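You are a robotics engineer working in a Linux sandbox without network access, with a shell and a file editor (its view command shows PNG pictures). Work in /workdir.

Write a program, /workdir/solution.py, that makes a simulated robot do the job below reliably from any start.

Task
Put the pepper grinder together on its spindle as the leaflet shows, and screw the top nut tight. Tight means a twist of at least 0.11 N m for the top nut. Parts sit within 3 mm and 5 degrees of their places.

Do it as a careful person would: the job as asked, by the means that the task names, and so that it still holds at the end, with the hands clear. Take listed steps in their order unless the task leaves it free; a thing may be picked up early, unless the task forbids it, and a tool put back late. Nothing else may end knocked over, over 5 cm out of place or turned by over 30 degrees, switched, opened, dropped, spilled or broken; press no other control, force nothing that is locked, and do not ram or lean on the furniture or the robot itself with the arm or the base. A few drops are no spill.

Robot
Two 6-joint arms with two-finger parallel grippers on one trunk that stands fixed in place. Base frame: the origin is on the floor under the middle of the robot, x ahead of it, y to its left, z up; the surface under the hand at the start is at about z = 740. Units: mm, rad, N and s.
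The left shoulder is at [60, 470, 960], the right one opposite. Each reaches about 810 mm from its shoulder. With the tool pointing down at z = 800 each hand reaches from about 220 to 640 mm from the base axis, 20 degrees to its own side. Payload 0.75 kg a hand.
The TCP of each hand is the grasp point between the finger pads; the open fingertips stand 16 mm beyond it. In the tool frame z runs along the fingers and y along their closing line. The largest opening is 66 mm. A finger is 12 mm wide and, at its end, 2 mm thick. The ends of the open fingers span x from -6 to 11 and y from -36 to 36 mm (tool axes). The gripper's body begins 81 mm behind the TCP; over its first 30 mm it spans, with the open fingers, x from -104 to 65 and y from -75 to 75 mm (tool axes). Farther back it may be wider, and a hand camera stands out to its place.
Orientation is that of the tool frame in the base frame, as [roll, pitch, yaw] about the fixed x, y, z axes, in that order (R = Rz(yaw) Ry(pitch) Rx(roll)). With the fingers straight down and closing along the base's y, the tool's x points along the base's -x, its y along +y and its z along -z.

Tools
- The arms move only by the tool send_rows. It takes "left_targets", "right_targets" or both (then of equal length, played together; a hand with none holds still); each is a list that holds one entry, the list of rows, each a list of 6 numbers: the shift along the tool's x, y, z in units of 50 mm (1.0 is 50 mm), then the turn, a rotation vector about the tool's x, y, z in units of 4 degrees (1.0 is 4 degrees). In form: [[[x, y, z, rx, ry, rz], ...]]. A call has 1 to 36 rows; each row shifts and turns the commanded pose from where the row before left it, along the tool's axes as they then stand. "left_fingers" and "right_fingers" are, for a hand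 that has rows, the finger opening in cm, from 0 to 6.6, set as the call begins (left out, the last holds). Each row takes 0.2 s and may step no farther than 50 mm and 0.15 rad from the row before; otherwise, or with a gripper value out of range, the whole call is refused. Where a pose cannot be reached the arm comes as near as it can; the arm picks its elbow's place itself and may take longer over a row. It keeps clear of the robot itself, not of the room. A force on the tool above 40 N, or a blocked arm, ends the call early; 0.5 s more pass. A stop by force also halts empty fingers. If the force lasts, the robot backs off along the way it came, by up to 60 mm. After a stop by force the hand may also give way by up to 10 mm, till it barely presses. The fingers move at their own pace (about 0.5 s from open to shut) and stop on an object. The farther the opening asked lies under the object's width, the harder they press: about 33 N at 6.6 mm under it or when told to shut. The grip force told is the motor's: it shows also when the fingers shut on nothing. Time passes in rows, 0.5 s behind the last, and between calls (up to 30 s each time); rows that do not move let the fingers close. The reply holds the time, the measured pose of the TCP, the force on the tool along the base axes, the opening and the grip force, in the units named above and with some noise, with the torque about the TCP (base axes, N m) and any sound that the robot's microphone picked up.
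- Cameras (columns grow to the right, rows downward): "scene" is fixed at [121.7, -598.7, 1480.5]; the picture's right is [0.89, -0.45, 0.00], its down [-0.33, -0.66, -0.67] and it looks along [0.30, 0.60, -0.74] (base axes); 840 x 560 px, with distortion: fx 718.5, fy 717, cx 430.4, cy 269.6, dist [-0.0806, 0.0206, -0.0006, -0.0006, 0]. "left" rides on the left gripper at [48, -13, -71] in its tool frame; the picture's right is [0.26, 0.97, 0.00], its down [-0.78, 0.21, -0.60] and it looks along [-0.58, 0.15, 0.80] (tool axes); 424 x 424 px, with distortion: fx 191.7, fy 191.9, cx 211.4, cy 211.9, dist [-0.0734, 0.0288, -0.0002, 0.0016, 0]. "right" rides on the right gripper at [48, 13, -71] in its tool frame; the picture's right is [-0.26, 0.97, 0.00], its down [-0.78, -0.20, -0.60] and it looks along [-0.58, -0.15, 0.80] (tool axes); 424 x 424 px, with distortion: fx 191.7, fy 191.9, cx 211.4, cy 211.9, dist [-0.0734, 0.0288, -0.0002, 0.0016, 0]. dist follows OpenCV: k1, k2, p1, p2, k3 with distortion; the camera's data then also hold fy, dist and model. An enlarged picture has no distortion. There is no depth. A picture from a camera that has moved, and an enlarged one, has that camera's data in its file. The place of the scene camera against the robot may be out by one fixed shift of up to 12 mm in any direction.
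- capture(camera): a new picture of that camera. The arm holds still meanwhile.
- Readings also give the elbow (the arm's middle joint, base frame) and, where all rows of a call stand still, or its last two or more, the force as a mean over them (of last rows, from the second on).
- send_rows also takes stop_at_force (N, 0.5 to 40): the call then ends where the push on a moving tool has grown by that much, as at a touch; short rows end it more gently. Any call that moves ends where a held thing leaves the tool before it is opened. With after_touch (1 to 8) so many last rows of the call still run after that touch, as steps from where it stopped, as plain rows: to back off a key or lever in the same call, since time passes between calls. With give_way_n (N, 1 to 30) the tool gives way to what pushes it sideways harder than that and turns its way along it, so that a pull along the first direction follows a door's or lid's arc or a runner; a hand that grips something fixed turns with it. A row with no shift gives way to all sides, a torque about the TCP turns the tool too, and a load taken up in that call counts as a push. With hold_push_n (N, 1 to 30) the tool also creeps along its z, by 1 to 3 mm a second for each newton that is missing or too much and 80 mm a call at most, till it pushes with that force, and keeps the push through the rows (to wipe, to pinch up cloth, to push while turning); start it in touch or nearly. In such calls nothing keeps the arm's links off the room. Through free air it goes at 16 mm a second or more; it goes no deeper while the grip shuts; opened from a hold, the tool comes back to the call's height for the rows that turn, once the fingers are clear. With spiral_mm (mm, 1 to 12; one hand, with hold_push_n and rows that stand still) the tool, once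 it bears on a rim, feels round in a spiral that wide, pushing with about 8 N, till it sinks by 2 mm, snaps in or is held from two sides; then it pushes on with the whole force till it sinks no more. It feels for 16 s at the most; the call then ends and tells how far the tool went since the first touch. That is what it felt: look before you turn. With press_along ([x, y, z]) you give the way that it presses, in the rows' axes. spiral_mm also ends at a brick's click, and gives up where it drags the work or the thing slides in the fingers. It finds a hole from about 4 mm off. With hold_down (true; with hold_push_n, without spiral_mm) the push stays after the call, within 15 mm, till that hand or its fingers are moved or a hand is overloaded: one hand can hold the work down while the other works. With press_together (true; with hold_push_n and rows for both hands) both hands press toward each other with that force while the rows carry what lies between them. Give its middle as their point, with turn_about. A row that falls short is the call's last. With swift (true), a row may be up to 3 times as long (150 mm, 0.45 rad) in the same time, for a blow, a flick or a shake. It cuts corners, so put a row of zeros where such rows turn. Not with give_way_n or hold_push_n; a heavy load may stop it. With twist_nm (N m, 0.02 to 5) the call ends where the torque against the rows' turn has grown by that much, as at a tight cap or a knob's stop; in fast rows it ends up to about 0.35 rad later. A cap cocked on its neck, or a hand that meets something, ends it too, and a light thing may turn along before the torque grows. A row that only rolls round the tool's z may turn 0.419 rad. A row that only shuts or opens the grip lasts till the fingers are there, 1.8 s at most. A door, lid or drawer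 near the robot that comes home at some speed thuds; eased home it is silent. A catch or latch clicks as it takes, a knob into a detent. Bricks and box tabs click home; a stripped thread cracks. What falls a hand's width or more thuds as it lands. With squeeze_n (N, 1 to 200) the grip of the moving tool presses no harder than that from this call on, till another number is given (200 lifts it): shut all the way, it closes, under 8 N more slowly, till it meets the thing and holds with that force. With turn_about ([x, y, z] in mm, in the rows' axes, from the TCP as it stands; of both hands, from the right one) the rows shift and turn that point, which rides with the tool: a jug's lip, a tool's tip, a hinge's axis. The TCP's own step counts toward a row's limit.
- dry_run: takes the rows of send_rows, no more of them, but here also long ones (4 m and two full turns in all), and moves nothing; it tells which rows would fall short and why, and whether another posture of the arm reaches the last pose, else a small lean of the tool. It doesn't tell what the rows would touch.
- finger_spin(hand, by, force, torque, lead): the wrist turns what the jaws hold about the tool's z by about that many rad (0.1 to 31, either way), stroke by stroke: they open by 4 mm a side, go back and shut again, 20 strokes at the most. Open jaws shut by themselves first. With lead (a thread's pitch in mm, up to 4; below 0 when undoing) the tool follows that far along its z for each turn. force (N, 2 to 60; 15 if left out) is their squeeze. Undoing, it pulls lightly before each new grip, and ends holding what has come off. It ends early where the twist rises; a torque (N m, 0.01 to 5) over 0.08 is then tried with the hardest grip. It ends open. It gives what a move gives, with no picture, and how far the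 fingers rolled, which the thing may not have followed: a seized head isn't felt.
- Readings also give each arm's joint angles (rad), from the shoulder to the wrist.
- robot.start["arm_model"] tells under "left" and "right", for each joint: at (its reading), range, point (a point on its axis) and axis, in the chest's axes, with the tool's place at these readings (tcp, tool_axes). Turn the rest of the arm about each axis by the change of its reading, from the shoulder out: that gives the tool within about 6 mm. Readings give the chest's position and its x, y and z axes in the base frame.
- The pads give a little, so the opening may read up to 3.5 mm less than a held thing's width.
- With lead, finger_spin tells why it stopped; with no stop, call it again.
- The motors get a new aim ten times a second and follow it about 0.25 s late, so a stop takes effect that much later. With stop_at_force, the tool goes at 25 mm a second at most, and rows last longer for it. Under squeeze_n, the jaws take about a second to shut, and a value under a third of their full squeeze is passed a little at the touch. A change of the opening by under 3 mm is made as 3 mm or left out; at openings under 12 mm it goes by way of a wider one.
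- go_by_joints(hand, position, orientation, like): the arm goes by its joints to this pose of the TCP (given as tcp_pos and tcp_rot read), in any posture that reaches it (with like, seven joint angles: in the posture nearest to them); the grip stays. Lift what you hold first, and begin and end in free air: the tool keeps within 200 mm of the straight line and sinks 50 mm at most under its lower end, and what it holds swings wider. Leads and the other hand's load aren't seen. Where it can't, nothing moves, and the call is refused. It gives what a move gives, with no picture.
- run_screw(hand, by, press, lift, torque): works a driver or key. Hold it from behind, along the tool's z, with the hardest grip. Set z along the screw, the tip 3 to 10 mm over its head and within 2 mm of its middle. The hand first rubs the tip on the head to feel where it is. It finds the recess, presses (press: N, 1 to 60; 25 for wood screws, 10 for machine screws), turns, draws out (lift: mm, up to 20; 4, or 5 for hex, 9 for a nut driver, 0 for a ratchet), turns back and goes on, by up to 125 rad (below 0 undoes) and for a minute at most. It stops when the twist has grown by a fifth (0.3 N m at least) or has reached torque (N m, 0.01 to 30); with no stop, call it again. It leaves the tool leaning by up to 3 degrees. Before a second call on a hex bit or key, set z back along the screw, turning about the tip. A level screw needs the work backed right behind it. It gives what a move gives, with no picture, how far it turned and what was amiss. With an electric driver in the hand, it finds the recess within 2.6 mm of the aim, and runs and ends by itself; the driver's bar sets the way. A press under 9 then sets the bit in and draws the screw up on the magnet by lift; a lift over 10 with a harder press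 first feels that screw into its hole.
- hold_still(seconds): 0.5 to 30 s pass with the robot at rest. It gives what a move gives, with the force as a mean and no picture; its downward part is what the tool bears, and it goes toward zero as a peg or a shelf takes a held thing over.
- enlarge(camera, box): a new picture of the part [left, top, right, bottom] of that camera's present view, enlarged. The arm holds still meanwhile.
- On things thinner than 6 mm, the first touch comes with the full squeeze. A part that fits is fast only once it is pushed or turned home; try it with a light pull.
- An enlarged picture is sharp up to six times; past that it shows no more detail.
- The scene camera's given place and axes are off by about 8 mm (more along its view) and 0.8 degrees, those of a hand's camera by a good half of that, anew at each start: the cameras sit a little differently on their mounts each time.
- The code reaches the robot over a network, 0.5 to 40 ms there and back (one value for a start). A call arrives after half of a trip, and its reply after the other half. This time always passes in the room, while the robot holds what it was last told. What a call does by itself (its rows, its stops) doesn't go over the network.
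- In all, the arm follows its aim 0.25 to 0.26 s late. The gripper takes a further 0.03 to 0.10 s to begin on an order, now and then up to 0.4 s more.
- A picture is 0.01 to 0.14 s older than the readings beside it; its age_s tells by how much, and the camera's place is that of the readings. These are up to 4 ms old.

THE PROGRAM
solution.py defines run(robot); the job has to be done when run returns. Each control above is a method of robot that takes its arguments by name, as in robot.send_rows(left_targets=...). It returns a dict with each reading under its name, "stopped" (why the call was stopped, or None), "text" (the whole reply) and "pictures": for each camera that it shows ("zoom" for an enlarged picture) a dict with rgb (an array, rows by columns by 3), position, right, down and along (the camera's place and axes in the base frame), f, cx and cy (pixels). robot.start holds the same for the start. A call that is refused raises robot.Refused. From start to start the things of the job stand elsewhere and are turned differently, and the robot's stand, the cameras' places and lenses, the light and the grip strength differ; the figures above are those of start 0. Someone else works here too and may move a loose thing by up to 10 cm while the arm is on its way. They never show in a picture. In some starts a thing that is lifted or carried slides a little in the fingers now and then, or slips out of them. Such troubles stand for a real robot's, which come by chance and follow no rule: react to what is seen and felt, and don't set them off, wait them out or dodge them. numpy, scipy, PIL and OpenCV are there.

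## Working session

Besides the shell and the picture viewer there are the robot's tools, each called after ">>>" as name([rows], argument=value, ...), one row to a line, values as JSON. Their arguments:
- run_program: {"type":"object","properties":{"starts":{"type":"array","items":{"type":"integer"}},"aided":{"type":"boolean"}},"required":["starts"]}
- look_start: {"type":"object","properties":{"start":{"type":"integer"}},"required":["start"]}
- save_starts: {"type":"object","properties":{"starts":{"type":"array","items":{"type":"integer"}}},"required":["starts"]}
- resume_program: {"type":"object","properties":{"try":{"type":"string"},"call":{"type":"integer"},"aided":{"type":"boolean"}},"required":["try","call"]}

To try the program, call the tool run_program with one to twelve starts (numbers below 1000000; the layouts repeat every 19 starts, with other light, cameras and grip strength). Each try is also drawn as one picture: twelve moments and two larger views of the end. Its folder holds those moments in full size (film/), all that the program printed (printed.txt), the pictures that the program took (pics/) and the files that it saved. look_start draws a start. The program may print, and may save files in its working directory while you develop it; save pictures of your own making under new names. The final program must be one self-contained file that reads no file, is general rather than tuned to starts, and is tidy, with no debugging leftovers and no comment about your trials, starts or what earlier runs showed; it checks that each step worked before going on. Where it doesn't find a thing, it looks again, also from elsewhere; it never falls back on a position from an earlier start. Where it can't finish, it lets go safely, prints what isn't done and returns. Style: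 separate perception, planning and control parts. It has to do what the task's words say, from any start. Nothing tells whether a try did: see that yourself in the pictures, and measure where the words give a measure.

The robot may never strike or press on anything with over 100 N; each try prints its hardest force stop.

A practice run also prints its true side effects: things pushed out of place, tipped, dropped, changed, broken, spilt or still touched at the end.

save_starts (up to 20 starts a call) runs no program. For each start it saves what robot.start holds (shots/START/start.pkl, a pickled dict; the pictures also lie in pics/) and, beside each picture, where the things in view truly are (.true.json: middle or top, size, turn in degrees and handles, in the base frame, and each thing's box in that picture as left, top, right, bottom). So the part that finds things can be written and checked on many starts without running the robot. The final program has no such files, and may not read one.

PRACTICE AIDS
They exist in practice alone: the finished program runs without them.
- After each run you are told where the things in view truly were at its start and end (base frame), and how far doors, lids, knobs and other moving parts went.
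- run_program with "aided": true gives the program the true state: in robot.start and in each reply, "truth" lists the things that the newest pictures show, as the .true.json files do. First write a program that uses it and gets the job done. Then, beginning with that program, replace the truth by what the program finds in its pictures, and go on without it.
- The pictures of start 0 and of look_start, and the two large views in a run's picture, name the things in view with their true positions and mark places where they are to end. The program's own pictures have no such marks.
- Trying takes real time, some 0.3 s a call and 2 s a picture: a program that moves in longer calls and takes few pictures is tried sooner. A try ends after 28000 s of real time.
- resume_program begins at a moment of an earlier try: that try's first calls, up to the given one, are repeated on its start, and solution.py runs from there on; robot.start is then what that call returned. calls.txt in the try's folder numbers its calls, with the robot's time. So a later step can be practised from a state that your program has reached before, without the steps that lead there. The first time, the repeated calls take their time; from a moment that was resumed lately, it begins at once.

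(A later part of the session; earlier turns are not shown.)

```bash
cd /workdir && ls && wc -l src/* && cat dev/mk.sh && cat src/a_head.py src/a_kin.py src/b_parts.py
```

```text
dev
pics
runs
shots
solution.py
src
src_028
src_bak_025
start0
view
    89 src/a_head.py
    50 src/a_kin.py
   168 src/b_parts.py
   254 src/c_see.py
   393 src/d_world.py
   447 src/e_plan.py
   147 src/f_arm.py
   515 src/g_task.py
  2063 total
#!/bin/bash
# mk.sh extra... : solution.py = src + extras
cd /workdir; cat src/*.py "$@" > solution.py; python3 -c "import ast;ast.parse(open('solution.py').read())"; wc -l solution.py
"""Put the pepper grinder together on its spindle and screw the top nut tight.

Units are mm, rad, N and s. A pose is a 4 x 4 matrix; unless said otherwise it is in the base frame.
"""
import contextlib
import copy
import itertools
from collections import namedtuple

import cv2
import numpy as np
from scipy.optimize import least_squares
from scipy.spatial.transform import Rotation

SIDES = {"left": 1.0, "right": -1.0}
UP = np.array([0.0, 0.0, 1.0])


class Failure(Exception):
    """The job cannot be finished."""


class Setback(Exception):
    """A step did not work out and is to be begun again."""


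# ======================================================================================
# Geometry
# ======================================================================================

def unit(v):
    v = np.asarray(v, float)
    return v / np.maximum(np.linalg.norm(v, axis=-1, keepdims=True), 1e-12)


def turn(vector):
    return Rotation.from_rotvec(vector).as_matrix()


def turn_vector(matrix):
    return Rotation.from_matrix(matrix).as_rotvec()


def angle_between(a, b):
    return np.arctan2(np.linalg.norm(np.cross(a, b), axis=-1), (a * b).sum(-1))


def turn_onto(a, b):
    """The smallest rotation that takes the direction a to b."""
    return turn(unit(np.cross(a, b)) * angle_between(a, b))


def pose(rotation=np.eye(3), position=np.zeros(3)):
    rotation, position = np.asarray(rotation, float), np.asarray(position, float)
    out = np.zeros(np.broadcast_shapes(rotation.shape[:-2], position.shape[:-1]) + (4, 4))
    out[..., :3, :3], out[..., :3, 3], out[..., 3, 3] = rotation, position, 1.0
    return out


def inverse(frame):
    back = np.swapaxes(frame[..., :3, :3], -1, -2)
    return pose(back, -(back @ frame[..., :3, 3:])[..., 0])


def transform(frame, points):
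    return points @ frame[:3, :3].T + frame[:3, 3]


def shifted(frame, shift):
    return pose(frame[..., :3, :3], frame[..., :3, 3] + shift)


def between(start, end, shares):
    """Poses on the straight way from start to end."""
    shares = np.asarray(shares, float)[:, None]
    spin = turn_vector(start[:3, :3].T @ end[:3, :3])
    return pose(start[:3, :3] @ turn(shares * spin), start[:3, 3] + shares * (end[:3, 3] - start[:3, 3]))


def hand_turn(yaw, tilt):
    """Fingers down, closing level, leaning out by tilt toward the heading yaw."""
    yaw, tilt = np.broadcast_arrays(np.asarray(yaw, float), np.asarray(tilt, float))
    angles = np.stack([np.pi - tilt, yaw], -1)
    return Rotation.from_euler("yz", angles.reshape(-1, 2)).as_matrix().reshape(yaw.shape + (3, 3))



def reported_pose(reply, side):
    return pose(Rotation.from_euler("xyz", reply[side + "_tcp_rot"]).as_matrix(), reply[side + "_tcp_pos"])

class Kinematics:
    """One arm: waist, shoulder, elbow and a wrist whose three axes meet."""

    def __init__(self, model, chest):
        joints = [j for j, axis in enumerate(model["axis"]) if np.any(axis)]
        points = np.array(model["point"])[joints] + chest
        tool = pose(np.array(model["tool_axes"]).T, np.array(model["tcp"]) + chest)
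        self.shoulder = points[1]
        self.upper, self.fore, self.hand = np.linalg.norm(np.diff([*points[[1, 2, 4]], tool[:3, 3]], axis=0), axis=1)
        sense = np.where([1, 0, 0, 1, 0, 1], np.sign(model["axis"][0][2]), 1.0)[:, None]
        travel = (np.array(model["range"]) - np.array(model["at"])[:, None])[joints]
        self.limits = np.sort(self.angles(tool)[:, None] + sense * travel)

    def wrist(self, tool):
        return tool[..., :3, 3] - self.hand * tool[..., :3, 2]

    def angles(self, tool):
        """Joint angles, elbow up, for one or many poses of the tool."""
        reach = self.wrist(tool) - self.shoulder
        length = np.linalg.norm(reach, axis=-1)
        waist = np.arctan2(reach[..., 1], reach[..., 0])
        dip = -np.arcsin(reach[..., 2] / length)
        upper, fore = (np.arccos(np.clip((a * a + length ** 2 - b * b) / (2 * a * length), -1, 1))
                       for a, b in ((self.upper, self.fore), (self.fore, self.upper)))
        level = np.stack([-np.sin(waist), np.cos(waist), 0 * waist], -1)
        slope = dip + fore
        forearm = np.stack([np.cos(waist) * np.cos(slope), np.sin(waist) * np.cos(slope), -np.sin(slope)], -1)
        closing, along = tool[..., :3, 1], tool[..., :3, 2]
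        hinge = unit(np.cross(forearm, along))
        twist, roll = (np.arctan2((np.cross(a, b) * axis).sum(-1), (a * b).sum(-1))
                       for a, b, axis in ((level, hinge, forearm), (hinge, closing, along)))
        return np.stack([waist, dip - upper, upper + fore, twist, angle_between(forearm, along), roll], -1)

    def links(self, angles):
        """The elbow's place and the tool's pose at these joint angles."""
        frame, places = np.eye(3), [self.shoulder]
        for joint, (axis, length) in enumerate(zip((2, 1, 1, 0, 1, 0), (0, self.upper, self.fore, 0, self.hand, 0))):
            cos, sin = np.cos(angles[..., joint]), np.sin(angles[..., joint])
            step = np.zeros(cos.shape + (3, 3))
            i, j = (axis + 1) % 3, (axis + 2) % 3
            step[..., axis, axis], step[..., i, i], step[..., j, j] = 1, cos, cos
            step[..., j, i], step[..., i, j] = sin, -sin
            frame = frame @ step
            places.append(places[-1] + length * frame[..., 0])
        return places[2], pose(frame[..., ::-1] * [-1, 1, 1], places[-1])

    def tool(self, angles):
        return self.links(angles)[1]


# ======================================================================================
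# The parts
# ======================================================================================

class Solid:
    """A turned shape. Its profile lists (radius, height, how well the edge shows) from the
    bottom up the outside, over the top and down the bore."""

    CELLS_PER_MM = 10

    def __init__(self, profile):
        self.r, self.z, self.crease = np.array(profile, float).T
        steps = np.diff([self.r, self.z]).T
        self.normals, self.lengths = unit(steps[:, ::-1] * [1, -1]), np.linalg.norm(steps, axis=1)
        self.radius, self.height = self.r.max(), self.z.max()
        self.middle = UP * self.height / 2
        corners = np.round(np.c_[self.r, self.z] * self.CELLS_PER_MM).astype(np.int32)
        section = cv2.fillPoly(np.zeros(corners.max(0)[::-1] + 3, np.uint8), [corners], 1)
        self.section = cv2.erode(section, np.ones((5, 5), np.uint8)).astype(bool)
        self.section[0] = False

    def hides(self, points, eye):
        """Which points the solid hides from the eye, both in its own frame."""
        rays = unit(eye - points)
        span = np.hypot(self.height, 2 * self.radius)
        nearest = (([0, 0, self.height / 2] - points) * rays).sum(1)
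        first = np.maximum(nearest - span / 2, 0.6)
        last = np.maximum(np.minimum(nearest + span / 2, np.linalg.norm(eye - points, axis=1)), first)
        depths = first[:, None] + (last - first)[:, None] * np.linspace(0, 1, 60) ** 1.3
        probes = (points[:, None] + rays[:, None] * depths[..., None]) * self.CELLS_PER_MM
        rows = np.clip(np.round(probes[..., 2]), 0, self.section.shape[0] - 1).astype(int)
        columns = np.minimum(np.round(np.hypot(probes[..., 0], probes[..., 1])), self.section.shape[1] - 1)
        return self.section[rows, columns.astype(int)].any(1)

    def edges(self, eye, gap):
        """Points about gap apart on the edges that the eye sees, with their tangents and weights."""
        out, heading = np.hypot(eye[0], eye[1]), np.arctan2(eye[1], eye[0])
        rows = []
        for i in np.flatnonzero(self.r[1:None if eye[2] < 0 else -1] > 0.5) + 1:
            r, z = self.r[i], self.z[i]
            count = int(np.clip(2 * np.pi * r / gap, 10, 120))
            angle = (np.arange(count) + 0.5) * 2 * np.pi / count
            cos, sin = np.cos(angle), np.sin(angle)
            faces = self.normals.take([i - 1, i], axis=0, mode="wrap")
            below, above = faces @ [out * cos - r, np.full(count, eye[2] - z)] > 0
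            weight = np.where(below & above, self.crease[i], below ^ above)
            rows.append(np.c_[r * cos, r * sin, np.full(count, z), -sin, cos, np.zeros(count), weight])
        for i in np.flatnonzero(self.normals[:, 0] > 0.05):
            across, along = self.normals[i]
            cos = (self.r[i] - along * (eye[2] - self.z[i]) / across) / max(out, 1e-6)
            count = int(min(round(self.lengths[i] * out / np.hypot(out, eye[2] - self.z[i]) / gap), 40))
            if abs(cos) < 1 and count:
                share = (np.arange(count) + 0.5) / count
                r, z = (v[i] + share * (v[i + 1] - v[i]) for v in (self.r, self.z))
                for sin in np.sqrt(1 - cos * cos) * np.array([1, -1]):
                    rows.append(np.c_[r * cos, r * sin, z, np.tile([-along * cos, -along * sin, across, 1], (count, 1))])
        rows = np.vstack(rows)
        rows = rows[rows[:, 6] > 0]
        rows = rows[~self.hides(rows[:, :3], np.array([out, 0, eye[2]]))]
        spin = turn(heading * UP).T
        return rows[:, :3] @ spin, rows[:, 3:6] @ spin, rows[:, 6]

    def shell(self, top=np.inf, count=20):
        """Points round the outside, up to the height top."""
        keep = self.z <= top
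        angle = np.arange(count)[:, None] * 2 * np.pi / count
        r, z = self.r[keep], self.z[keep]
        return np.stack([r * np.cos(angle), r * np.sin(angle), z + 0 * angle], -1).reshape(-1, 3)


FOOT_BASE = [(0, 0, 0), (27.7, 0, 0.3), (28.9, 1.1, 0.3), (28.9, 12, 0.7), (26.95, 14, 1), (18.9, 14, 0.7),
             (18.95, 17.5, 0.7), (17.5, 19, 1), (3, 19, 0)]
SPINDLE = [(2.98, 154.2, 1), (2.96, 165.5, 0), (1.98, 167, 1), (0, 167, 0)]
SOLIDS = {name: Solid(profile) for name, profile in {
    "foot": FOOT_BASE + SPINDLE,
    "cone": [(3.47, 0, 0), (11.12, 0, 1), (11.14, 9, 0), (7.78, 18, 0.7), (3.47, 18, 1), (3.47, 0, 1)],
    "ring": [(12.1, 0, 0), (17.7, 0, 0.3), (18.33, 0.5, 0.3), (18.33, 15.35, 0.3), (17.77, 16, 1), (12.72, 16, 1),
             (12.1, 15.35, 0.3), (12.1, 0, 1)],
    "bush": [(3.5, 0, 0), (7, 0, 0.3), (7.5, 0.5, 0.3), (7.47, 23.4, 1), (6.85, 24, 0.5), (4.1, 24, 0.7),
             (3.5, 23.4, 0.7), (3.5, 0, 1)],
    "barrel": [(20.3, 0, 0), (25.76, 0, 0.3), (27.15, 3, 1), (27.25, 12.3, 1), (26.25, 14.5, 0), (26.3, 17.5, 0),
               (24.1, 44.5, 0), (23.7, 60, 0), (24.36, 77.6, 0), (25.93, 89.8, 0), (26, 92.7, 0), (24.9, 95, 0.5),
               (20.3, 95, 1), (20.3, 0, 1)],
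    "guide": [(3.47, 0, 0), (17.2, 0, 0.7), (19.6, 2.3, 0), (19.6, 7, 0), (24.42, 7, 1), (24.42, 15, 0.5),
              (3.47, 15, 1), (3.47, 0, 1)],
    "head": [(3.45, 0, 0), (22.7, 0, 0), (25.4, 3.2, 0), (26, 8.6, 0), (25.85, 14, 0), (25.4, 18.1, 0),
             (21.9, 25, 0), (19.2, 27.4, 0), (14.4, 30.5, 0), (9, 32, 0), (3.45, 32, 1), (3.45, 0, 1)],
    "collar": [(3.84, 0, 0), (9.4, 0, 0.3), (9.95, 0.5, 0.3), (9.95, 7.3, 0.3), (9.4, 8, 1), (4.1, 8, 1),
               (3.84, 7, 0.3), (3.84, 0, 1)],
    "nut": [(3.7, 0, 0), (9.25, 0, 1), (10.4, 0.9, 0.3), (10.4, 12.4, 0), (9.6, 15.15, 0), (8.9, 16.8, 0),
            (6.2, 18.95, 0), (4, 20, 0), (0, 20, 0), (0, 12, 0), (3.7, 12, 0), (3.7, 0, 1)],
}.items()}
BARE_FOOT = Solid(FOOT_BASE + [(0, 19, 0)])

SPINDLE_END = Solid([(3, 140, 0)] + SPINDLE)
SPINDLE_ROD = Solid([(0, 19, 0), (3, 19, 0)] + SPINDLE)
SPINDLE_TOP = SOLIDS["foot"].height
TABLE_Z = 740.0
LEAFLET_TOP = 1010.0

WOOD, SHADE, DARK, PALE, BROWN, BRASS = range(6)

# seat: height of the part's bottom over the table when it is fitted. grip: height on the part at which
# it is held. pad: how far beyond the TCP that point lies. tilt: the hand's best tilt for it, in degrees.
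# play: how far it may slide down in the fingers and still be safe to carry.
# leans: the angles from upright, in degrees, at which it can rest on the table.
Part = namedtuple("Part", "title colours seat grip pad tilt play leans")
PARTS = {
    "foot": Part("foot", [PALE, DARK], 0, 125, 0, 20, 20, [0]),
    "cone": Part("cone burr", [DARK, SHADE, PALE], 19, 7, 14.5, 30, 3, [0, 90, 110, 180]),
    "ring": Part("ring burr", [PALE, SHADE, DARK], 19, 9, 13, 35, 6, [0, 90]),
    "bush": Part("spindle bush", [PALE, SHADE], 37, 14, 10, 30, 6, [0, 90]),
    "barrel": Part("barrel", [BROWN, BRASS], 14, 82, 3, 20, 10, [0, 91, 180]),
    "guide": Part("spindle guide", [DARK], 102, 11.5, 14, 20, 3, [0, 90, 180]),
    "head": Part("head", [BROWN], 117, 13, 10, 20, 6, [0, 92, 180]),
    "collar": Part("brass collar", [BRASS], 149, 5.5, 15.5, 20, 2.5, [0, 90]),
    "nut": Part("top nut", [PALE, SHADE], 157, 8, 13, 0, 3.5, [0, 90, 180]),
}
REVERSIBLE = ("ring", "bush", "collar")
RING_TOP = PARTS["ring"].seat + SOLIDS["ring"].height


def shape(name):
    """The solid by which a part is found in pictures."""
    return BARE_FOOT if name == "foot" else SOLIDS[name]


def standing(spot):
    return pose(position=[spot[0], spot[1], TABLE_Z])


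def resting(solid, lean, heading=0.0, spot=np.zeros(2)):
    """The place of a solid that touches the table with its middle over the spot, leaning toward the heading."""
    rotation = hand_turn(heading, np.pi - lean)
    lowest = (solid.z * np.cos(lean) - solid.r * abs(np.sin(lean))).min()
    return pose(rotation, [*(spot - (rotation @ solid.middle)[:2]), TABLE_Z - lowest])


def rests(name, lean):
    """The ways in which a part may rest on the table with this lean in degrees, one for each heading."""
    solid = shape(name)
    step = 3 / np.hypot(solid.radius, solid.height / 2) if lean % 180 else 2 * np.pi
    headings = np.arange(0, np.pi if name in REVERSIBLE else 2 * np.pi, step)
    return [resting(solid, np.radians(lean), heading) for heading in headings]


def upright(place):
    return place[2, 2] > 0.9


def lying(place):
    return abs(place[2, 2]) < 0.7


def heading_of(place):
    return np.arctan2(place[1, 2], place[0, 2])


def outside(name, above=0.0):
    """The outer profile of a fitted part from this height on it, with heights over the table."""
    solid = SOLIDS[name]
    rows = np.c_[solid.r, solid.z + PARTS[name].seat, solid.crease][1:solid.z.argmax() + 1]
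    return rows[rows[:, 1] >= PARTS[name].seat + above].tolist()


GRINDER = Solid(FOOT_BASE[:5] + outside("barrel", 1) + outside("guide", 8) + [(23, 117.5, 1)] + outside("head", 1)
                + outside("collar", 1) + [(0, 157, 0)])
```

```bash
cd /workdir && cat src/c_see.py
```

```text
# ======================================================================================
# Perception: pictures, and shapes fitted to their edges
# ======================================================================================

class Picture:
    """One picture of a hand's camera. Points are given in the camera's frame."""

    def __init__(self, data):
        self.rgb = np.asarray(data["rgb"], np.float32)
        self.size = np.array(self.rgb.shape[1::-1])
        self.focal = np.array([data["f"], data.get("fy", data["f"])])
        self.centre = np.array([data["cx"], data["cy"]])
        self.dist = np.array(data.get("dist", np.zeros(5)), float)
        axes = np.transpose([data["right"], data["down"], data["along"]])
        self.reported = pose(Rotation.from_matrix(axes).as_matrix(), data["position"])
        self.fields = {}

    def project(self, points):
        x, y = np.moveaxis(points[..., :2] / np.maximum(points[..., 2:], 1e-3), -1, 0)
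        k1, k2, p1, p2 = self.dist[:4]
        square = np.minimum(x * x + y * y, 4.0)
        gain = 1 + k1 * square + k2 * square ** 2 + 2 * (p1 * y + p2 * x)
        return np.stack([x * gain + p2 * square, y * gain + p1 * square], -1) * self.focal + self.centre

    def rays(self, pixels):
        flat = np.asarray((pixels - self.centre) / self.focal, float).reshape(-1, 1, 2)
        flat = cv2.undistortPoints(flat, np.eye(3), self.dist).reshape(np.shape(pixels))
        return unit(np.concatenate([flat, np.ones(flat.shape[:-1] + (1,))], -1))

    def follow(self, points, tangents):
        """For points on edges: their pixels, the edges' normals, and how far each mm moves them along these."""
        pixels = self.project(points)
        normals = unit(self.project(points + 0.05 * tangents) - pixels)[:, ::-1] * [1, -1]
        slopes = (self.project(points[:, None] + 0.01 * np.eye(3)) - pixels[:, None]) @ normals[..., None] / 0.01
        return pixels, normals, slopes[..., 0]

    def shows(self, pixels, border=2):
        return ((pixels >= border) & (pixels <= self.size - 1 - border)).all(-1)

    def at(self, image, pixels):
        column, row = np.moveaxis(np.clip(np.round(pixels), 0, self.size - 1).astype(int), -1, 0)
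        return image[row, column]

    def sharpened(self, blur):
        """The picture without its shading, and with what is left of its contrast made stronger."""
        picture = copy.copy(self)
        detail = (self.rgb + 25) / (cv2.GaussianBlur(self.rgb, (0, 0), max(blur, 2.0)) + 25)
        picture.rgb, picture.fields = 150 * np.clip(detail, 0.5, 2) ** 2.5 - 25, {}
        return picture

    def edge_field(self, blur):
        """Strength (0 to 1) and doubled angle of the colour gradient, as complex numbers."""
        if blur not in self.fields:
            smooth = np.log(cv2.GaussianBlur(self.rgb, (0, 0), blur) + 25)
            slope = (np.gradient(smooth, axis=1) + 1j * np.gradient(smooth, axis=0)) * float(np.hypot(blur, 1))
            self.fields[blur] = (slope ** 2).sum(-1) / ((np.abs(slope) ** 2).sum(-1) + EDGE_FLOOR ** 2)
        return self.fields[blur]

    def edges_across(self, pixels, normals, reach, blur):
        """Offsets and strengths (0 to 1) of the clearest edges along each normal."""
        smooth, step = cv2.GaussianBlur(self.rgb, (0, 0), blur), max(0.5, blur / 2)
        offsets = np.arange(-np.ceil(reach / step) - 2, np.ceil(reach / step) + 3) * step
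        line = pixels[:, None] + offsets[:, None] * normals[:, None]
        aside = normals[:, None, ::-1] * [2 * blur, -2 * blur]
        colour = np.mean([cv2.remap(smooth, np.float32(line + k * aside), None, cv2.INTER_CUBIC,
                                    borderMode=cv2.BORDER_REPLICATE) for k in (-1, 0, 1)], 0)
        slope = np.linalg.norm(colour[:, 2:] - colour[:, :-2], axis=2) / (2 * step) * np.hypot(blur, 1)
        before, here, after = slope[:, :-2], slope[:, 1:-1], slope[:, 2:]
        found = offsets[2:-2] + step * np.clip((before - after) / np.minimum(2 * (before - 2 * here + after), -1e-9), -0.5, 0.5)
        contrast = (here / (colour[:, 2:-2].mean(2) + 25)) ** 2
        strength = np.where((here > before) & (here >= after), contrast / (contrast + EDGE_FLOOR ** 2), 0)
        best = np.argsort(-strength, axis=1)[:, :5]
        return np.take_along_axis(found, best, 1), np.take_along_axis(strength, best, 1)


EDGE_FLOOR = 0.04
Outline = namedtuple("Outline", "points pixels normals slopes weights share")
Fit = namedtuple("Fit", "place score")
Patch = namedtuple("Patch", "middle score")


def outline(picture, solid, place, hidden):
    """The edges that the picture would show of the solid at this place, and their share of all."""
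    scale = np.linalg.norm(place[:3, 3] + place[:3, 2] * solid.height / 2) / picture.focal[0]
    points, tangents, weights = solid.edges(inverse(place)[:3, 3], max(2 * scale, solid.radius / 12))
    points = transform(place, points)
    pixels, normals, slopes = picture.follow(points, tangents @ place[:3, :3].T)
    keep = picture.shows(pixels) & (points[:, 2] > 10) & ~hidden(points)
    return Outline(*(column[keep] for column in (points, pixels, normals, slopes, weights)), np.average(keep, weights=weights))


def slide(picture, solid, place, hidden, reach, scales=(1.0,)):
    """Move the place across the view by up to reach, and along it by the scales, to where its edges fit best."""
    seen = outline(picture, solid, place, hidden)
    if len(seen.points) < 8:
        return Fit(place, 0.0)
    middle = seen.points.mean(0)
    pixel = picture.project(middle)
    span = reach * picture.focal[0] / np.linalg.norm(middle)
    step = max(1, int(span / 14))
    steps = np.arange(-np.ceil(span / step), np.ceil(span / step) + 1) * step
    shifts = np.stack(np.meshgrid(steps, steps), -1).reshape(-1, 2)
    wanted = seen.weights * (seen.normals @ [1, -1j]) ** 2 / seen.weights.sum()
    field = picture.edge_field(0.7 * step)
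    scores = np.array([(picture.at(field, pixel + (seen.pixels - pixel) / scale + shifts[:, None]) @ wanted).real
                       for scale in scales]) - 0.05 * (shifts ** 2).sum(1) / span ** 2
    scale, shift = np.unravel_index(scores.argmax(), scores.shape)
    moved = picture.rays(pixel + shifts[shift]) * np.linalg.norm(middle) * scales[scale]
    return Fit(shifted(place, moved - middle), scores.max())


def refine(picture, solid, place, hidden, depth, tilt):
    """Settle the solid on the edges. depth and tilt (a number, or a matrix by axes) tell how far these may be out."""
    pivot = solid.middle
    sight = unit(transform(place, pivot))
    along = np.outer(sight, sight)
    prior = np.zeros((6, 6))
    prior[:3, :3] = along / depth ** 2 + (np.eye(3) - along) / 20 ** 2
    prior[3:, 3:] = np.linalg.matrix_power(np.dot(tilt, np.eye(3)), -2)
    moved, score = np.zeros(6), 0.0
    for widths in ((2.0, 1.4, 1.0), (1.0, 0.7, 0.5)):
        middle, seen = transform(place, pivot), outline(picture, solid, place, hidden)
        if len(seen.points) < 8:
            return Fit(place, 0.0)
        coarse = max(1.0, 0.25 * picture.focal[0] / np.linalg.norm(middle) * widths[0] / 2)
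        offsets, strengths = picture.edges_across(seen.pixels, seen.normals, 3 * widths[0] * coarse, 0.6 * coarse)
        slopes = np.c_[seen.slopes, np.cross(seen.points - middle, seen.slopes)] / coarse
        offsets, weights = offsets / coarse, seen.weights
        step = np.zeros(6)
        for width in np.repeat(widths, 3):
            misses = offsets - (slopes @ step)[:, None]
            match = strengths * np.exp(-0.5 * (misses / width) ** 2)
            total = match.sum(1) + 1e-9
            pull = 0.25 * weights * total / (total + 0.25) * np.sqrt(strengths.max(1)) / width ** 2
            information = (slopes.T * pull) @ slopes + prior
            step += np.linalg.solve(information, slopes.T @ (pull * (match * misses).sum(1) / total) - prior @ (moved + step))
        score = np.average(match.max(1), weights=weights) * min(1.0, seen.share / 0.35)
        rotation = turn(step[3:]) @ place[:3, :3]
        place, moved = pose(rotation, middle + step[:3] - rotation @ pivot), moved + step
    return Fit(place, score)


def fit_closely(zoom, solid, place, hidden, depth, tilt, spread=1.5):
    """Fit a solid in an enlarged picture, starting from distances up to spread times depth off.

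    The nut mirrors the table, so that its outline is faint beside the blurred shine on its top. Sharpening
    brings the outline out, but also the grain of the wood, for which its score is marked down.
    """
    distance, mirror = np.linalg.norm(transform(place, solid.middle)), solid is SOLIDS["nut"]
    if mirror:
        zoom = zoom.sharpened(0.7 * zoom.focal[0] / distance)
    shares = np.linspace(-1, 1, 5)
    starts = [slide(zoom, solid, place, hidden, 3, [1 + share * spread * depth / distance]) for share in shares]
    fits = [refine(zoom, solid, start.place, hidden, depth, tilt) for start in starts]
    fit = fits[np.argmax([fit.score for fit in fits] - 0.03 * shares ** 2)]
    return fit._replace(score=fit.score ** 1.4) if mirror else fit


# ======================================================================================
# Perception: finding parts on the table by their colours
# ======================================================================================

def colour_classes(picture):
    """Each pixel's class, judged against the wood of the table."""
    red, green, blue = np.moveaxis(np.log(cv2.GaussianBlur(picture.rgb, (0, 0), 0.6) + 12), -1, 0)
    warm, hue, light = red - blue, red - green - 0.43 * (red - blue), (red + green + blue) / 3
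    wood = (warm > 0.25) & (warm < 0.55) & (np.abs(hue) < 0.07) & (light > 4.45)
    if wood.mean() < 0.01:
        return np.full(warm.shape, DARK)
    warm, hue, light = (feature - np.median(feature[wood]) for feature in (warm, hue, light))
    return np.select([(hue < -0.06) & (warm > 0), (hue > 0.03) & (warm > -0.25) & (light < -0.2),
                      (warm < -0.13) & (light < -0.35), warm < -0.13, light < -0.25],
                     [BRASS, BROWN, DARK, PALE, SHADE], WOOD)


def colour_matches(picture, classes, camera, solid, colours, rest, hidden, where, count):
    """The patches of its colours that best fit the solid, if it rests in the pose rest but elsewhere."""
    patch = np.isin(classes, colours)
    stride = 1 if solid.radius < 9 else 2
    pixels = np.argwhere(patch[::stride, ::stride])[:, ::-1] * stride
    if not len(pixels):
        return []
    sights = picture.rays(pixels)
    rays = sights @ camera[:3, :3].T
    axis = rest[:3, 2]
    ranges = (transform(rest, solid.middle)[2] - camera[2, 3]) / np.minimum(rays[:, 2], -1e-3)
    middles = camera[:3, 3] + rays * ranges[:, None]
    keep = (rays[:, 2] < -0.3) & where(middles) & ~hidden(sights * ranges[:, None])
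    rays, ranges, middles = rays[keep], ranges[keep], middles[keep]
    across = unit(np.cross(rays, axis + 1e-6))[:, None]
    angle = np.arange(12)[:, None] * np.pi / 6
    outward = across * np.cos(angle) + np.cross(across, rays[:, None]) * np.sin(angle)
    rise = outward @ axis
    radial = outward - rise[..., None] * axis
    heights = solid.z - solid.height / 2
    corner = (np.linalg.norm(radial, axis=-1)[..., None] * solid.r + rise[..., None] * heights).argmax(-1)
    rim = unit(radial) * solid.r[corner][..., None] + axis * heights[corner][..., None]
    margin = outward * (2.0 * ranges / picture.focal[0])[:, None, None]
    inner, outer, core = (picture.project(transform(inverse(camera), middles[:, None] + offset))
                          for offset in (0.72 * rim, 1.15 * rim + margin, 0.35 * rim))
    filled = 0.7 * picture.at(patch, inner).mean(1) + 0.3 * picture.at(patch, core).mean(1)
    around = picture.at(classes, outer)
    free = (0.5 * ~np.isin(around, np.setdiff1d(colours, SHADE)) + 0.5 * (around <= SHADE)).mean(1)
    scores = filled * free ** 2 * picture.shows(inner).all(1)
    found = []
    while len(found) < count and scores.max(initial=0) > 0.25:
        best = scores.argmax()
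        found.append(Patch(middles[best], scores[best]))
        scores[np.linalg.norm(middles - middles[best], axis=1) < 1.5 * solid.radius + 5] = 0
    return found


def within_work_area(points):
    return (points[..., 0] > 150) & (points[..., 0] < 720) & (np.abs(points[..., 1]) < 540)


# ======================================================================================
# Perception: the fingers in the picture
# ======================================================================================

FINGER_OUTLINE = np.array([(20.0, 28.3, -44.6), (7.2, 1.2, 18.8), (-3.0, 0.8, 17.7), (-29.2, 7.8, -56.4)])


def finger_corners(mount, opening):
    """The corners of both fingers' outlines in the camera's frame."""
    return np.array([transform(inverse(mount), (FINGER_OUTLINE + [0, opening / 2, 0]) * [1, side, 1]) for side in (-1, 1)])


def finger_shadow(mount, opening, margin):
    """A test for the points, in the camera's frame, that lie in line with a finger or within margin of it."""
    corners = finger_corners(mount, opening)
    normals = unit(np.cross(corners[:, :-1], corners[:, 1:]))
    normals *= np.sign(normals @ corners.mean(1)[..., None])
    return lambda points: (unit(points) @ normals.transpose(0, 2, 1) > -margin).all(-1).any(0)


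def find_tcp(pictures, mount, opening):
    """Where the fingers' outlines put the TCP in the camera's frame. The changing background averages out."""
    picture = copy.copy(pictures[0])
    picture.rgb = np.mean([each.rgb for each in pictures], 0)
    corners = finger_corners(mount, opening)
    spans = np.array([(0.5, 0.97), (0.25, 0.75), (0.03, 0.5)])
    shares = np.linspace(*spans.T, 10)[:, None, :, None]
    points = (corners[:, :-1] + shares * np.diff(corners, axis=1)).reshape(-1, 3)
    tangents = np.tile(unit(np.diff(corners, axis=1)).reshape(-1, 3), (10, 1))
    shift = np.zeros(3)
    for width in (5, 4, 3, 2, 1.5, 1, 0.7, 0.7):
        pixels, normals, slopes = picture.follow(points + shift, tangents)
        offsets, strengths = picture.edges_across(pixels, normals, 3 * width, 0.6)
        match = strengths ** 4 * np.exp(-0.5 * (offsets / width) ** 2)
        shift += np.linalg.solve((slopes.T * match.sum(1)) @ slopes + 0.1 * np.eye(3), slopes.T @ (match * offsets).sum(1))
    return inverse(mount)[:3, 3] + shift
```

```bash
cd /workdir && cat src/d_world.py
```

```text
# ======================================================================================
# Perception: where the arms, the cameras and the parts truly are
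# ======================================================================================

class ArmModel:
    """An arm's geometry with its errors: six joint offsets, and the camera's shift and turn on its mount."""

    SPREAD = np.r_[np.radians([1.5, 1.5, 1.5, 4, 3, 4]), 5, 5, 5, np.radians([0.4, 0.4, 0.4])]

    def __init__(self, start, side):
        self.kinematics = Kinematics(start["arm_model"][side], np.array(start["chest position"]))
        reading, camera = reported_pose(start, side), Picture(start["pictures"][side]).reported
        self.given_mount = pose((inverse(reading) @ camera)[:3, :3], [48.05, -12.7 * SIDES[side], -70.9])
        self.reading_offset = (camera @ inverse(self.given_mount) - reading)[:3, 3]
        self.errors = np.zeros(12)
        self.seen_tcp = None

    @property
    def mount(self):
        return pose(turn(self.errors[9:]) @ self.given_mount[:3, :3], self.given_mount[:3, 3] + self.errors[6:9])

    def tcp_miss(self):
        return np.zeros(3) if self.seen_tcp is None else transform(self.mount, self.seen_tcp)

    def tool(self, motor_angles):
        return self.kinematics.tool(motor_angles + self.errors[:6])

    def motor_angles(self, tool):
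        return self.kinematics.angles(tool) - self.errors[:6]


class View:
    """What a hand's camera sees from where the hand stands now. Places are in the base frame."""

    def __init__(self, robot, side, model, opening):
        self.robot, self.side, self.model, self.opening = robot, side, model, opening
        self.wide = Picture(robot.capture(camera=side)["pictures"][side])
        self.angles = model.kinematics.angles(self.wide.reported @ inverse(model.given_mount))
        self.classes = colour_classes(self.wide)
        self.zooms = []

    @property
    def tool(self):
        return self.model.tool(self.angles)

    @property
    def camera(self):
        return self.tool @ self.model.mount

    def fingers(self, margin=0.02):
        return finger_shadow(self.model.mount, self.opening, margin)

    def zoom(self, points):
        """An enlarged picture of these points of the camera's frame."""
        pixels = np.clip(self.wide.project(points), 0, self.wide.size - 1)
        half = np.clip(np.ptp(pixels, axis=0).max() / 2 + 8, 35, self.wide.size.min() / 2 - 1)
        for size, picture in self.zooms:
            if size < 1.3 * half and picture.shows(picture.project(points), 12).all():
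                return picture
        middle = np.clip((pixels.min(0) + pixels.max(0)) / 2, half, self.wide.size - 1 - half)
        box = [int(edge) for edge in (*(middle - half), *(middle + half))]
        self.zooms.append((half, Picture(self.robot.enlarge(camera=self.side, box=box)["pictures"]["zoom"])))
        return self.zooms[-1][1]

    def locate(self, solid, place, reach, others=(), depth=2.0, tilt=0.004):
        """Fit a solid that lies within reach of this place. others are the (solid, place) that may hide it."""
        hidden = self.hidden_by(others)
        place = inverse(self.camera) @ place
        if reach > 3:
            place = self.level(slide(self.wide, solid, place, hidden, reach).place, place, solid)
        seen = outline(self.wide, solid, place, hidden).points
        if len(seen) < 8:
            return Fit(self.camera @ place, 0.0)
        fit = fit_closely(self.zoom(seen), solid, place, hidden, depth, tilt)
        return Fit(self.camera @ fit.place, fit.score)

    def level(self, place, before, solid):
        """Move a place that is seen from above along the line of sight to the height that it had before."""
        middle, old = (transform(each, solid.height / 2 * UP) for each in (place, before))
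        up = self.camera[2, :3]
        if unit(middle) @ up > -0.35:
            return place
        return shifted(place, middle * np.clip((old - middle) @ up / (middle @ up), -0.1, 0.1))

    def leeway(self, place, tilt):
        """How far a part at this place may be turned about the camera's axes: by tilt, but far more if it lies."""
        up = self.camera[2, :3]
        return 0.03 * np.eye(3) + 0.2 * np.outer(up, up) if lying(place) else tilt

    def hidden_by(self, others):
        """A test for the points of the camera's frame that the fingers or these (solid, place) hide."""
        fingers = self.fingers()
        frames = [(solid, inverse(place) @ self.camera) for solid, place in others]
        return lambda points: np.any([fingers(points)] + [solid.hides(transform(frame, points), frame[:3, 3])
                                                          for solid, frame in frames], 0)

    def locate_among(self, solid, guesses, others=(), plausible=lambda place: True):
        """Fit a solid that is most likely at the first of these places, but may be at any."""
        fit = self.locate(solid, guesses[0], 2, others, tilt=0.02)
        if fit.score > SURE:
            return fit
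        hidden, to_camera = self.hidden_by(others), inverse(self.camera)
        starts = [slide(self.wide, solid, to_camera @ guess, hidden, 3) for guess in guesses[1:]]
        rough = [refine(self.wide, solid, start.place, hidden, 2.0, 0.05) for start in starts]
        places = [self.camera @ each.place for each in sorted(rough, key=lambda each: -each.score)]
        close = [self.locate(solid, place, 2, others, tilt=0.05) for place in list(filter(plausible, places))[:3]]
        return max([fit] + [each for each in close if each.score > fit.score + 0.05], key=lambda each: each.score)

    def locate_held(self, name, hold):
        """Fit a part between the pads, where it may have slid down and swung. The place is in the tool frame."""
        pad, down, to_tool = pad_point(name), -self.tool[2, :3] * [1, 0, 1], inverse(self.tool)
        holds = [pose(turn([0, swing, 0]), pad + drop * down) @ shifted(hold, -pad)
                 for swing in np.arange(-0.5, 0.55, 0.1) for drop in np.arange(0, 22, 3.5)]
        fit = self.locate_among(shape(name), self.tool @ np.array([hold, *holds]),
                                plausible=lambda place: abs(grip_point(name, to_tool @ place)[1]) < 2.5)
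        return Fit(to_tool @ fit.place, fit.score)

    def locate_threaded(self, name, seat, others):
        """Fit a part that is on the spindle: on its seat, or hanging anywhere over it."""
        rises = np.arange(0, SPINDLE_TOP - PARTS[name].seat, 4.0)
        fit = self.locate(SOLIDS[name], seat, 4, others)
        guesses = [fit.place] + [shifted(seat, rise * UP) for rise in rises]
        return self.locate_among(SOLIDS[name], guesses, others, lambda place: off_axis(place, seat) < 6)

    def search(self, wanted, doubt, where, known=()):
        """The parts that are seen on the table, as Finds, but for the known (solid, place).

        wanted lists (name, poses in which it may rest). doubt is the share by which the camera's aim and
        distances may be out. where is a test for the spots that count.
        """
        hidden, finds = self.fingers(0.02 + doubt / 2), []
        for name, poses in wanted:
            solid = shape(name)
            for colour, place in self.rough_fits(name, poses, doubt, where, known):
                zoom, depth = self.zoom(transform(place, solid.shell())), doubt * np.linalg.norm(place[:3, 3])
                fit = fit_closely(zoom, solid, place, hidden, depth / 2, self.leeway(self.camera @ place, doubt / 2), 3)
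                evidence = (fit.score - CHANCE_SCORE) * outline(zoom, solid, fit.place, hidden).weights.sum()
                finds.append(Find(name, fit.place, fit.score * np.sqrt(colour), evidence))
        self.zooms, self.wide.fields = [], {}
        finds = thin_out(finds, lambda a, b: a.name == b.name and overlap(a, b), lambda find: find.evidence)
        return thin_out([find for find in finds if find.score > MIN_FIND], overlap)

    def rough_fits(self, name, poses, doubt, where, known):
        """The likeliest places of a part in the whole picture, each with how well the colours agree."""
        solid, camera, hidden = shape(name), self.camera, self.fingers(0.02 + doubt / 2)
        patches = [patch for rest in poses[::len(poses) // 8 + 1] for patch in colour_matches(
            self.wide, self.classes, camera, solid, PARTS[name].colours, rest, hidden, where, 4 + len(known))
            if all(np.hypot(*(patch.middle - transform(place, other.middle))[:2]) > other.radius for other, place in known)]
        patches = thin_out(patches, lambda a, b: np.linalg.norm(a.middle - b.middle) < solid.radius + 5)
        reach, scales = 3 + 0.3 * solid.radius + 0.2 * solid.height * lying(poses[0]), 1 + doubt * np.linspace(-2, 2, 5)
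        fits = []
        for patch in patches[:4 if lying(poses[0]) else 5]:
            places = [inverse(camera) @ shifted(rest, patch.middle - transform(rest, solid.middle)) for rest in poses]
            starts = [slide(self.wide, solid, place, hidden, reach, scales[2:3] if lying(poses[0]) else scales)
                      for place in places]
            for start in thin_out(starts, lambda a, b: a.place[:3, 2] @ b.place[:3, 2] > 0.9)[:3]:
                depth = doubt * np.linalg.norm(start.place[:3, 3])
                fit = refine(self.wide, solid, start.place, hidden, depth, self.leeway(poses[0], doubt))
                if patch.score * fit.score > 0.36:
                    fits.append((patch.score, fit.place))
        return fits


def thin_out(entries, clash, merit=lambda entry: entry.score):
    """The entries, the best first, without those that clash with a better one."""
    kept = []
    for entry in sorted(entries, key=merit, reverse=True):
        if not any(clash(entry, other) for other in kept):
            kept.append(entry)
    return kept


def overlap(*finds):
    """Whether two finds lie in line with each other from the camera."""
    middles = [transform(find.place, shape(find.name).middle) for find in finds]
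    sizes = [shape(find.name).radius / np.linalg.norm(find.place[:3, 3]) for find in finds]
    return angle_between(*middles) < 0.8 * max(sizes)


# A part seen in a picture. place is in the camera's frame; evidence grows with the length of edge that it explains.
Find = namedtuple("Find", "name place score evidence")
CHANCE_SCORE = 0.35
MIN_FIND = 0.35

Sighting = namedtuple("Sighting", "side angles mark height point")


class Calibration:
    """Finds both arms' errors from sightings of marks: parts that stand still on the table."""

    def __init__(self, start):
        self.models = {side: ArmModel(start, side) for side in SIDES}
        self.marks, self.sightings = [], []

    def add_mark(self, position):
        self.marks.append(np.array(position[:2]))
        return len(self.marks) - 1

    def add(self, view, mark, place, height):
        """Note that the point at this height on the axis of place (in the camera's frame) stands over the mark."""
        self.sightings.append(Sighting(view.side, view.angles, mark, height, transform(place, height * UP)))

    def misses(self, marks):
        """By how many standard deviations each sighting is out, in the camera's frame."""
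        sides, angles, index, heights, seen = (np.array(column) for column in zip(*self.sightings))
        points = np.c_[marks[index], TABLE_Z + heights, np.ones(len(index))]
        expected = np.zeros_like(seen)
        for side, model in self.models.items():
            own = sides == side
            expected[own] = (inverse(model.tool(angles[own]) @ model.mount) @ points[own, :, None])[:, :3, 0]
        ranges = np.linalg.norm(expected, axis=1, keepdims=True)
        across = (unit(expected) - unit(seen)) * ranges / (0.2 + 0.001 * ranges)
        along = (ranges - np.linalg.norm(seen, axis=1, keepdims=True)) / (1.0 + 0.02 * ranges)
        return np.c_[across, along]

    def solve(self, tolerances=(1.5,)):
        """Fit errors and marks; sightings that are out by much more than the tolerance count for little."""
        def unpack(values):
            for model, errors in zip(self.models.values(), values[:24].reshape(2, 12)):
                model.errors = errors * ArmModel.SPREAD
            return values[24:].reshape(-1, 2)

        def residuals(values, weights):
            sightings = self.misses(unpack(values)) * weights
            fingers = [model.tcp_miss() / 0.2 for model in self.models.values()]
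            return np.r_[sightings.ravel(), np.ravel(fingers), values[:24], (values[24:] - before) / 100]

        before = np.ravel(self.marks)
        values = np.r_[np.ravel([model.errors / ArmModel.SPREAD for model in self.models.values()]), before]
        for tolerance in np.repeat(tolerances, 2):
            out = np.linalg.norm(self.misses(unpack(values)), axis=1, keepdims=True)
            weights = 1.5 / tolerance / np.sqrt(1 + (out / tolerance) ** 2)
            values = least_squares(residuals, values, args=(weights,), max_nfev=4, method="trf", x_scale="jac").x
        self.marks = list(unpack(values))


class World:
    """What is known of the table: the parts' places, what is on the spindle and where the leaflets begin."""

    def __init__(self, start):
        self.calibration = Calibration(start)
        self.places, self.marks, self.stack = {}, {}, []
        self.last_seen = {}
        self.area, self.wall = None, None
        self.ring_shift = np.zeros(3)

    def bodies(self, *leave_out):
        """(solid, place) of all that stands on the table."""
        loose = [(SOLIDS[name], place) for name, place in self.places.items() if name not in leave_out]
        fitted = [(SOLIDS[name], self.seat(name)) for name in self.stack if name not in leave_out and "foot" in self.places]
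        return loose + fitted

    def seat(self, name):
        return shifted(self.places["foot"], PARTS[name].seat * UP)

    def landmark(self):
        """The part by which the grinder is best seen from above."""
        return [name for name in ["foot"] + self.stack if SOLIDS[name].radius > 20][-1]

    def survey(self, looks):
        """Calibrate both arms and place the parts, from (view, what was found in it) of many looks."""
        finds = [(view, find.name, find) for view, found in looks for find in found]
        self.choose(finds, 45.0)
        self.calibration.solve((60, 20, 6, 1.5))
        for side, model in self.calibration.models.items():
            own = [view for view, _ in looks if view.side == side]
            model.seen_tcp = find_tcp([view.wide for view in own], model.mount, own[0].opening)
        self.calibration.solve()
        self.choose(finds, 5.0)
        self.calibration.solve()
        self.places = {name: standing(self.calibration.marks[mark]) for name, mark in self.marks.items()}
        corners = np.vstack([transform(place, solid.shell()) for solid, place in self.bodies()])[:, :2]
        self.area = np.array([corners.min(0), corners.max(0)])
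        self.wall = self.find_wall([view for view, _ in looks])

    def choose(self, finds, radius):
        """Give each name the spot on which most finds of it agree within radius."""
        calibration = self.calibration
        calibration.marks, calibration.sightings, self.marks = [], [], {}
        names, scores = np.array([name for _, name, _ in finds]), np.array([fit.score for _, _, fit in finds])
        spots = np.array([on_table(view.camera, transform(fit.place, mark_height(name) * UP), mark_height(name))
                          for view, name, fit in finds])
        near = np.linalg.norm(spots[:, None] - spots, axis=-1) < radius
        agree = near & (names[:, None] == names)
        taken = np.zeros(len(finds), bool)
        for best in np.argsort(-(agree @ scores)):
            name = str(names[best])
            if name not in self.marks and not taken[best] and (agree[best].sum() > 1 or scores[best] > SURE):
                self.marks[name] = calibration.add_mark(spots[agree[best]].mean(0))
                taken |= np.linalg.norm(spots - spots[best], axis=1) < 12
                for view, _, fit in (finds[i] for i in np.flatnonzero(agree[best])):
                    calibration.add(view, self.marks[name], fit.place, mark_height(name))

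    def find_wall(self, views):
        """The x at which the bare wood ends behind the parts."""
        (_, right), (far, left) = self.area
        xs = far + np.arange(0, 250, 3.0)
        points = np.stack(np.broadcast_arrays(xs[:, None], np.arange(right, left, 10.0), TABLE_Z), -1)
        wood, seen = np.zeros((2,) + points.shape[:2])
        for view in views:
            local = transform(inverse(view.camera), points.reshape(-1, 3))
            pixels = view.wide.project(local)
            shown = view.wide.shows(pixels) & (unit(local)[:, 2] > 0.6) & ~view.fingers(0.05)(local)
            seen += shown.reshape(seen.shape)
            wood += (shown & (view.wide.at(view.classes, pixels) <= SHADE)).reshape(seen.shape)
        ended = (wood < 0.4 * seen).mean(1) > 0.3
        return xs[ended.argmax()] - 3 if ended.any() else xs[-1]

    def forget(self, name):
        """Note that a part is no longer at its place."""
        self.last_seen[name] = self.places.pop(name)[:2, 3]

    def next_part(self):
        """The part that goes onto the spindle next; None when all are on."""
        return next((name for name in list(PARTS)[1:] if name not in self.stack), None)

    def missing(self):
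        return [name for name in PARTS if name not in self.places and name not in self.stack]

    def take_in(self, name, place):
        """Note where a part is seen on the spindle. True if that is on its seat, or for the nut on its way there."""
        seated = name == "nut" or place[2, 3] - self.seat(name)[2, 3] < SEAT_TOLERANCE
        if seated:
            self.stack.append(name)
        else:
            self.places[name] = place
        return seated

    def candidates(self, view, name):
        """Where the view shows a part that is missing, and none of the other missing ones fits better."""
        mark = self.landmark() if name == "foot" else name
        lift = PARTS[mark].seat if name == "foot" else 0
        wanted = [(each, rests(each, lean)) for each in self.missing() if each != name for lean in PARTS[each].leans]
        wanted += [(mark, [shifted(rest, lift * UP) for rest in rests(name, lean)]) for lean in PARTS[name].leans]
        finds = view.search(wanted, 0.015, self.within_reach, self.bodies())
        return [Fit(put_to_rest(mark, view.camera, find.place, lift), find.score) for find in finds if find.name == mark]

    def within_reach(self, points):
        """Which points lie where a part may have been put or have rolled to."""
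        return (points[:, 0] > self.area[0, 0] - 80) & (points[:, 0] < self.wall + 30) & (np.abs(points[:, 1]) < 700)

    def gone(self, view):
        """The parts at whose places the view shows bare wood."""
        names = []
        for name, place in self.places.items():
            solid = shape(name)
            middle = UP * solid.height / 2
            points = transform(inverse(view.camera) @ place, middle + 0.7 * (solid.shell(count=8) - middle))
            pixels = view.wide.project(points)
            shown = view.wide.shows(pixels) & (unit(points)[:, 2] > 0.6) & ~view.fingers(0.05)(points)
            if shown.all() and (view.wide.at(view.classes, pixels) == WOOD).mean() > 0.8:
                names.append(name)
        return names


SURE = 0.6
SEAT_TOLERANCE = 3.8


def mark_height(name):
    return shape(name).height


def off_axis(place, foot):
    return np.linalg.norm(place[:2, 3] - foot[:2, 3])


def on_table(camera, point, height):
    """x and y at which the ray to a point of the camera's frame is at this height over the table."""
    ray = camera[:3, :3] @ point
    return (camera[:3, 3] + ray * (TABLE_Z + height - camera[2, 3]) / ray[2])[:2]


def same_place(name, a, b):
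    along = a[:3, 2] @ b[:3, 2]
    apart = np.linalg.norm(transform(a, shape(name).middle) - transform(b, shape(name).middle))
    return apart < 6 and (abs(along) if name in REVERSIBLE else along) > 0.95


def put_to_rest(name, camera, place, lift):
    """The resting place nearest to this one of the camera's frame, for a part that is seen lift over the table."""
    solid, seen = shape(name), camera @ place
    lean = min(np.radians(PARTS[name].leans), key=lambda lean: abs(np.cos(lean) - seen[2, 2]))
    height = transform(resting(solid, lean), solid.middle)[2] - TABLE_Z + lift
    return resting(solid, lean, heading_of(seen), on_table(camera, transform(place, solid.middle), height))


def crossing(sights):
    """The point that best fits these (eye, point): sharply across each line of sight, loosely along it."""
    weights = [np.eye(3) - 0.99 * np.outer(unit(point - eye), unit(point - eye)) for eye, point in sights]
    return np.linalg.solve(sum(weights), sum(weight @ point for weight, (_, point) in zip(weights, sights)))
```

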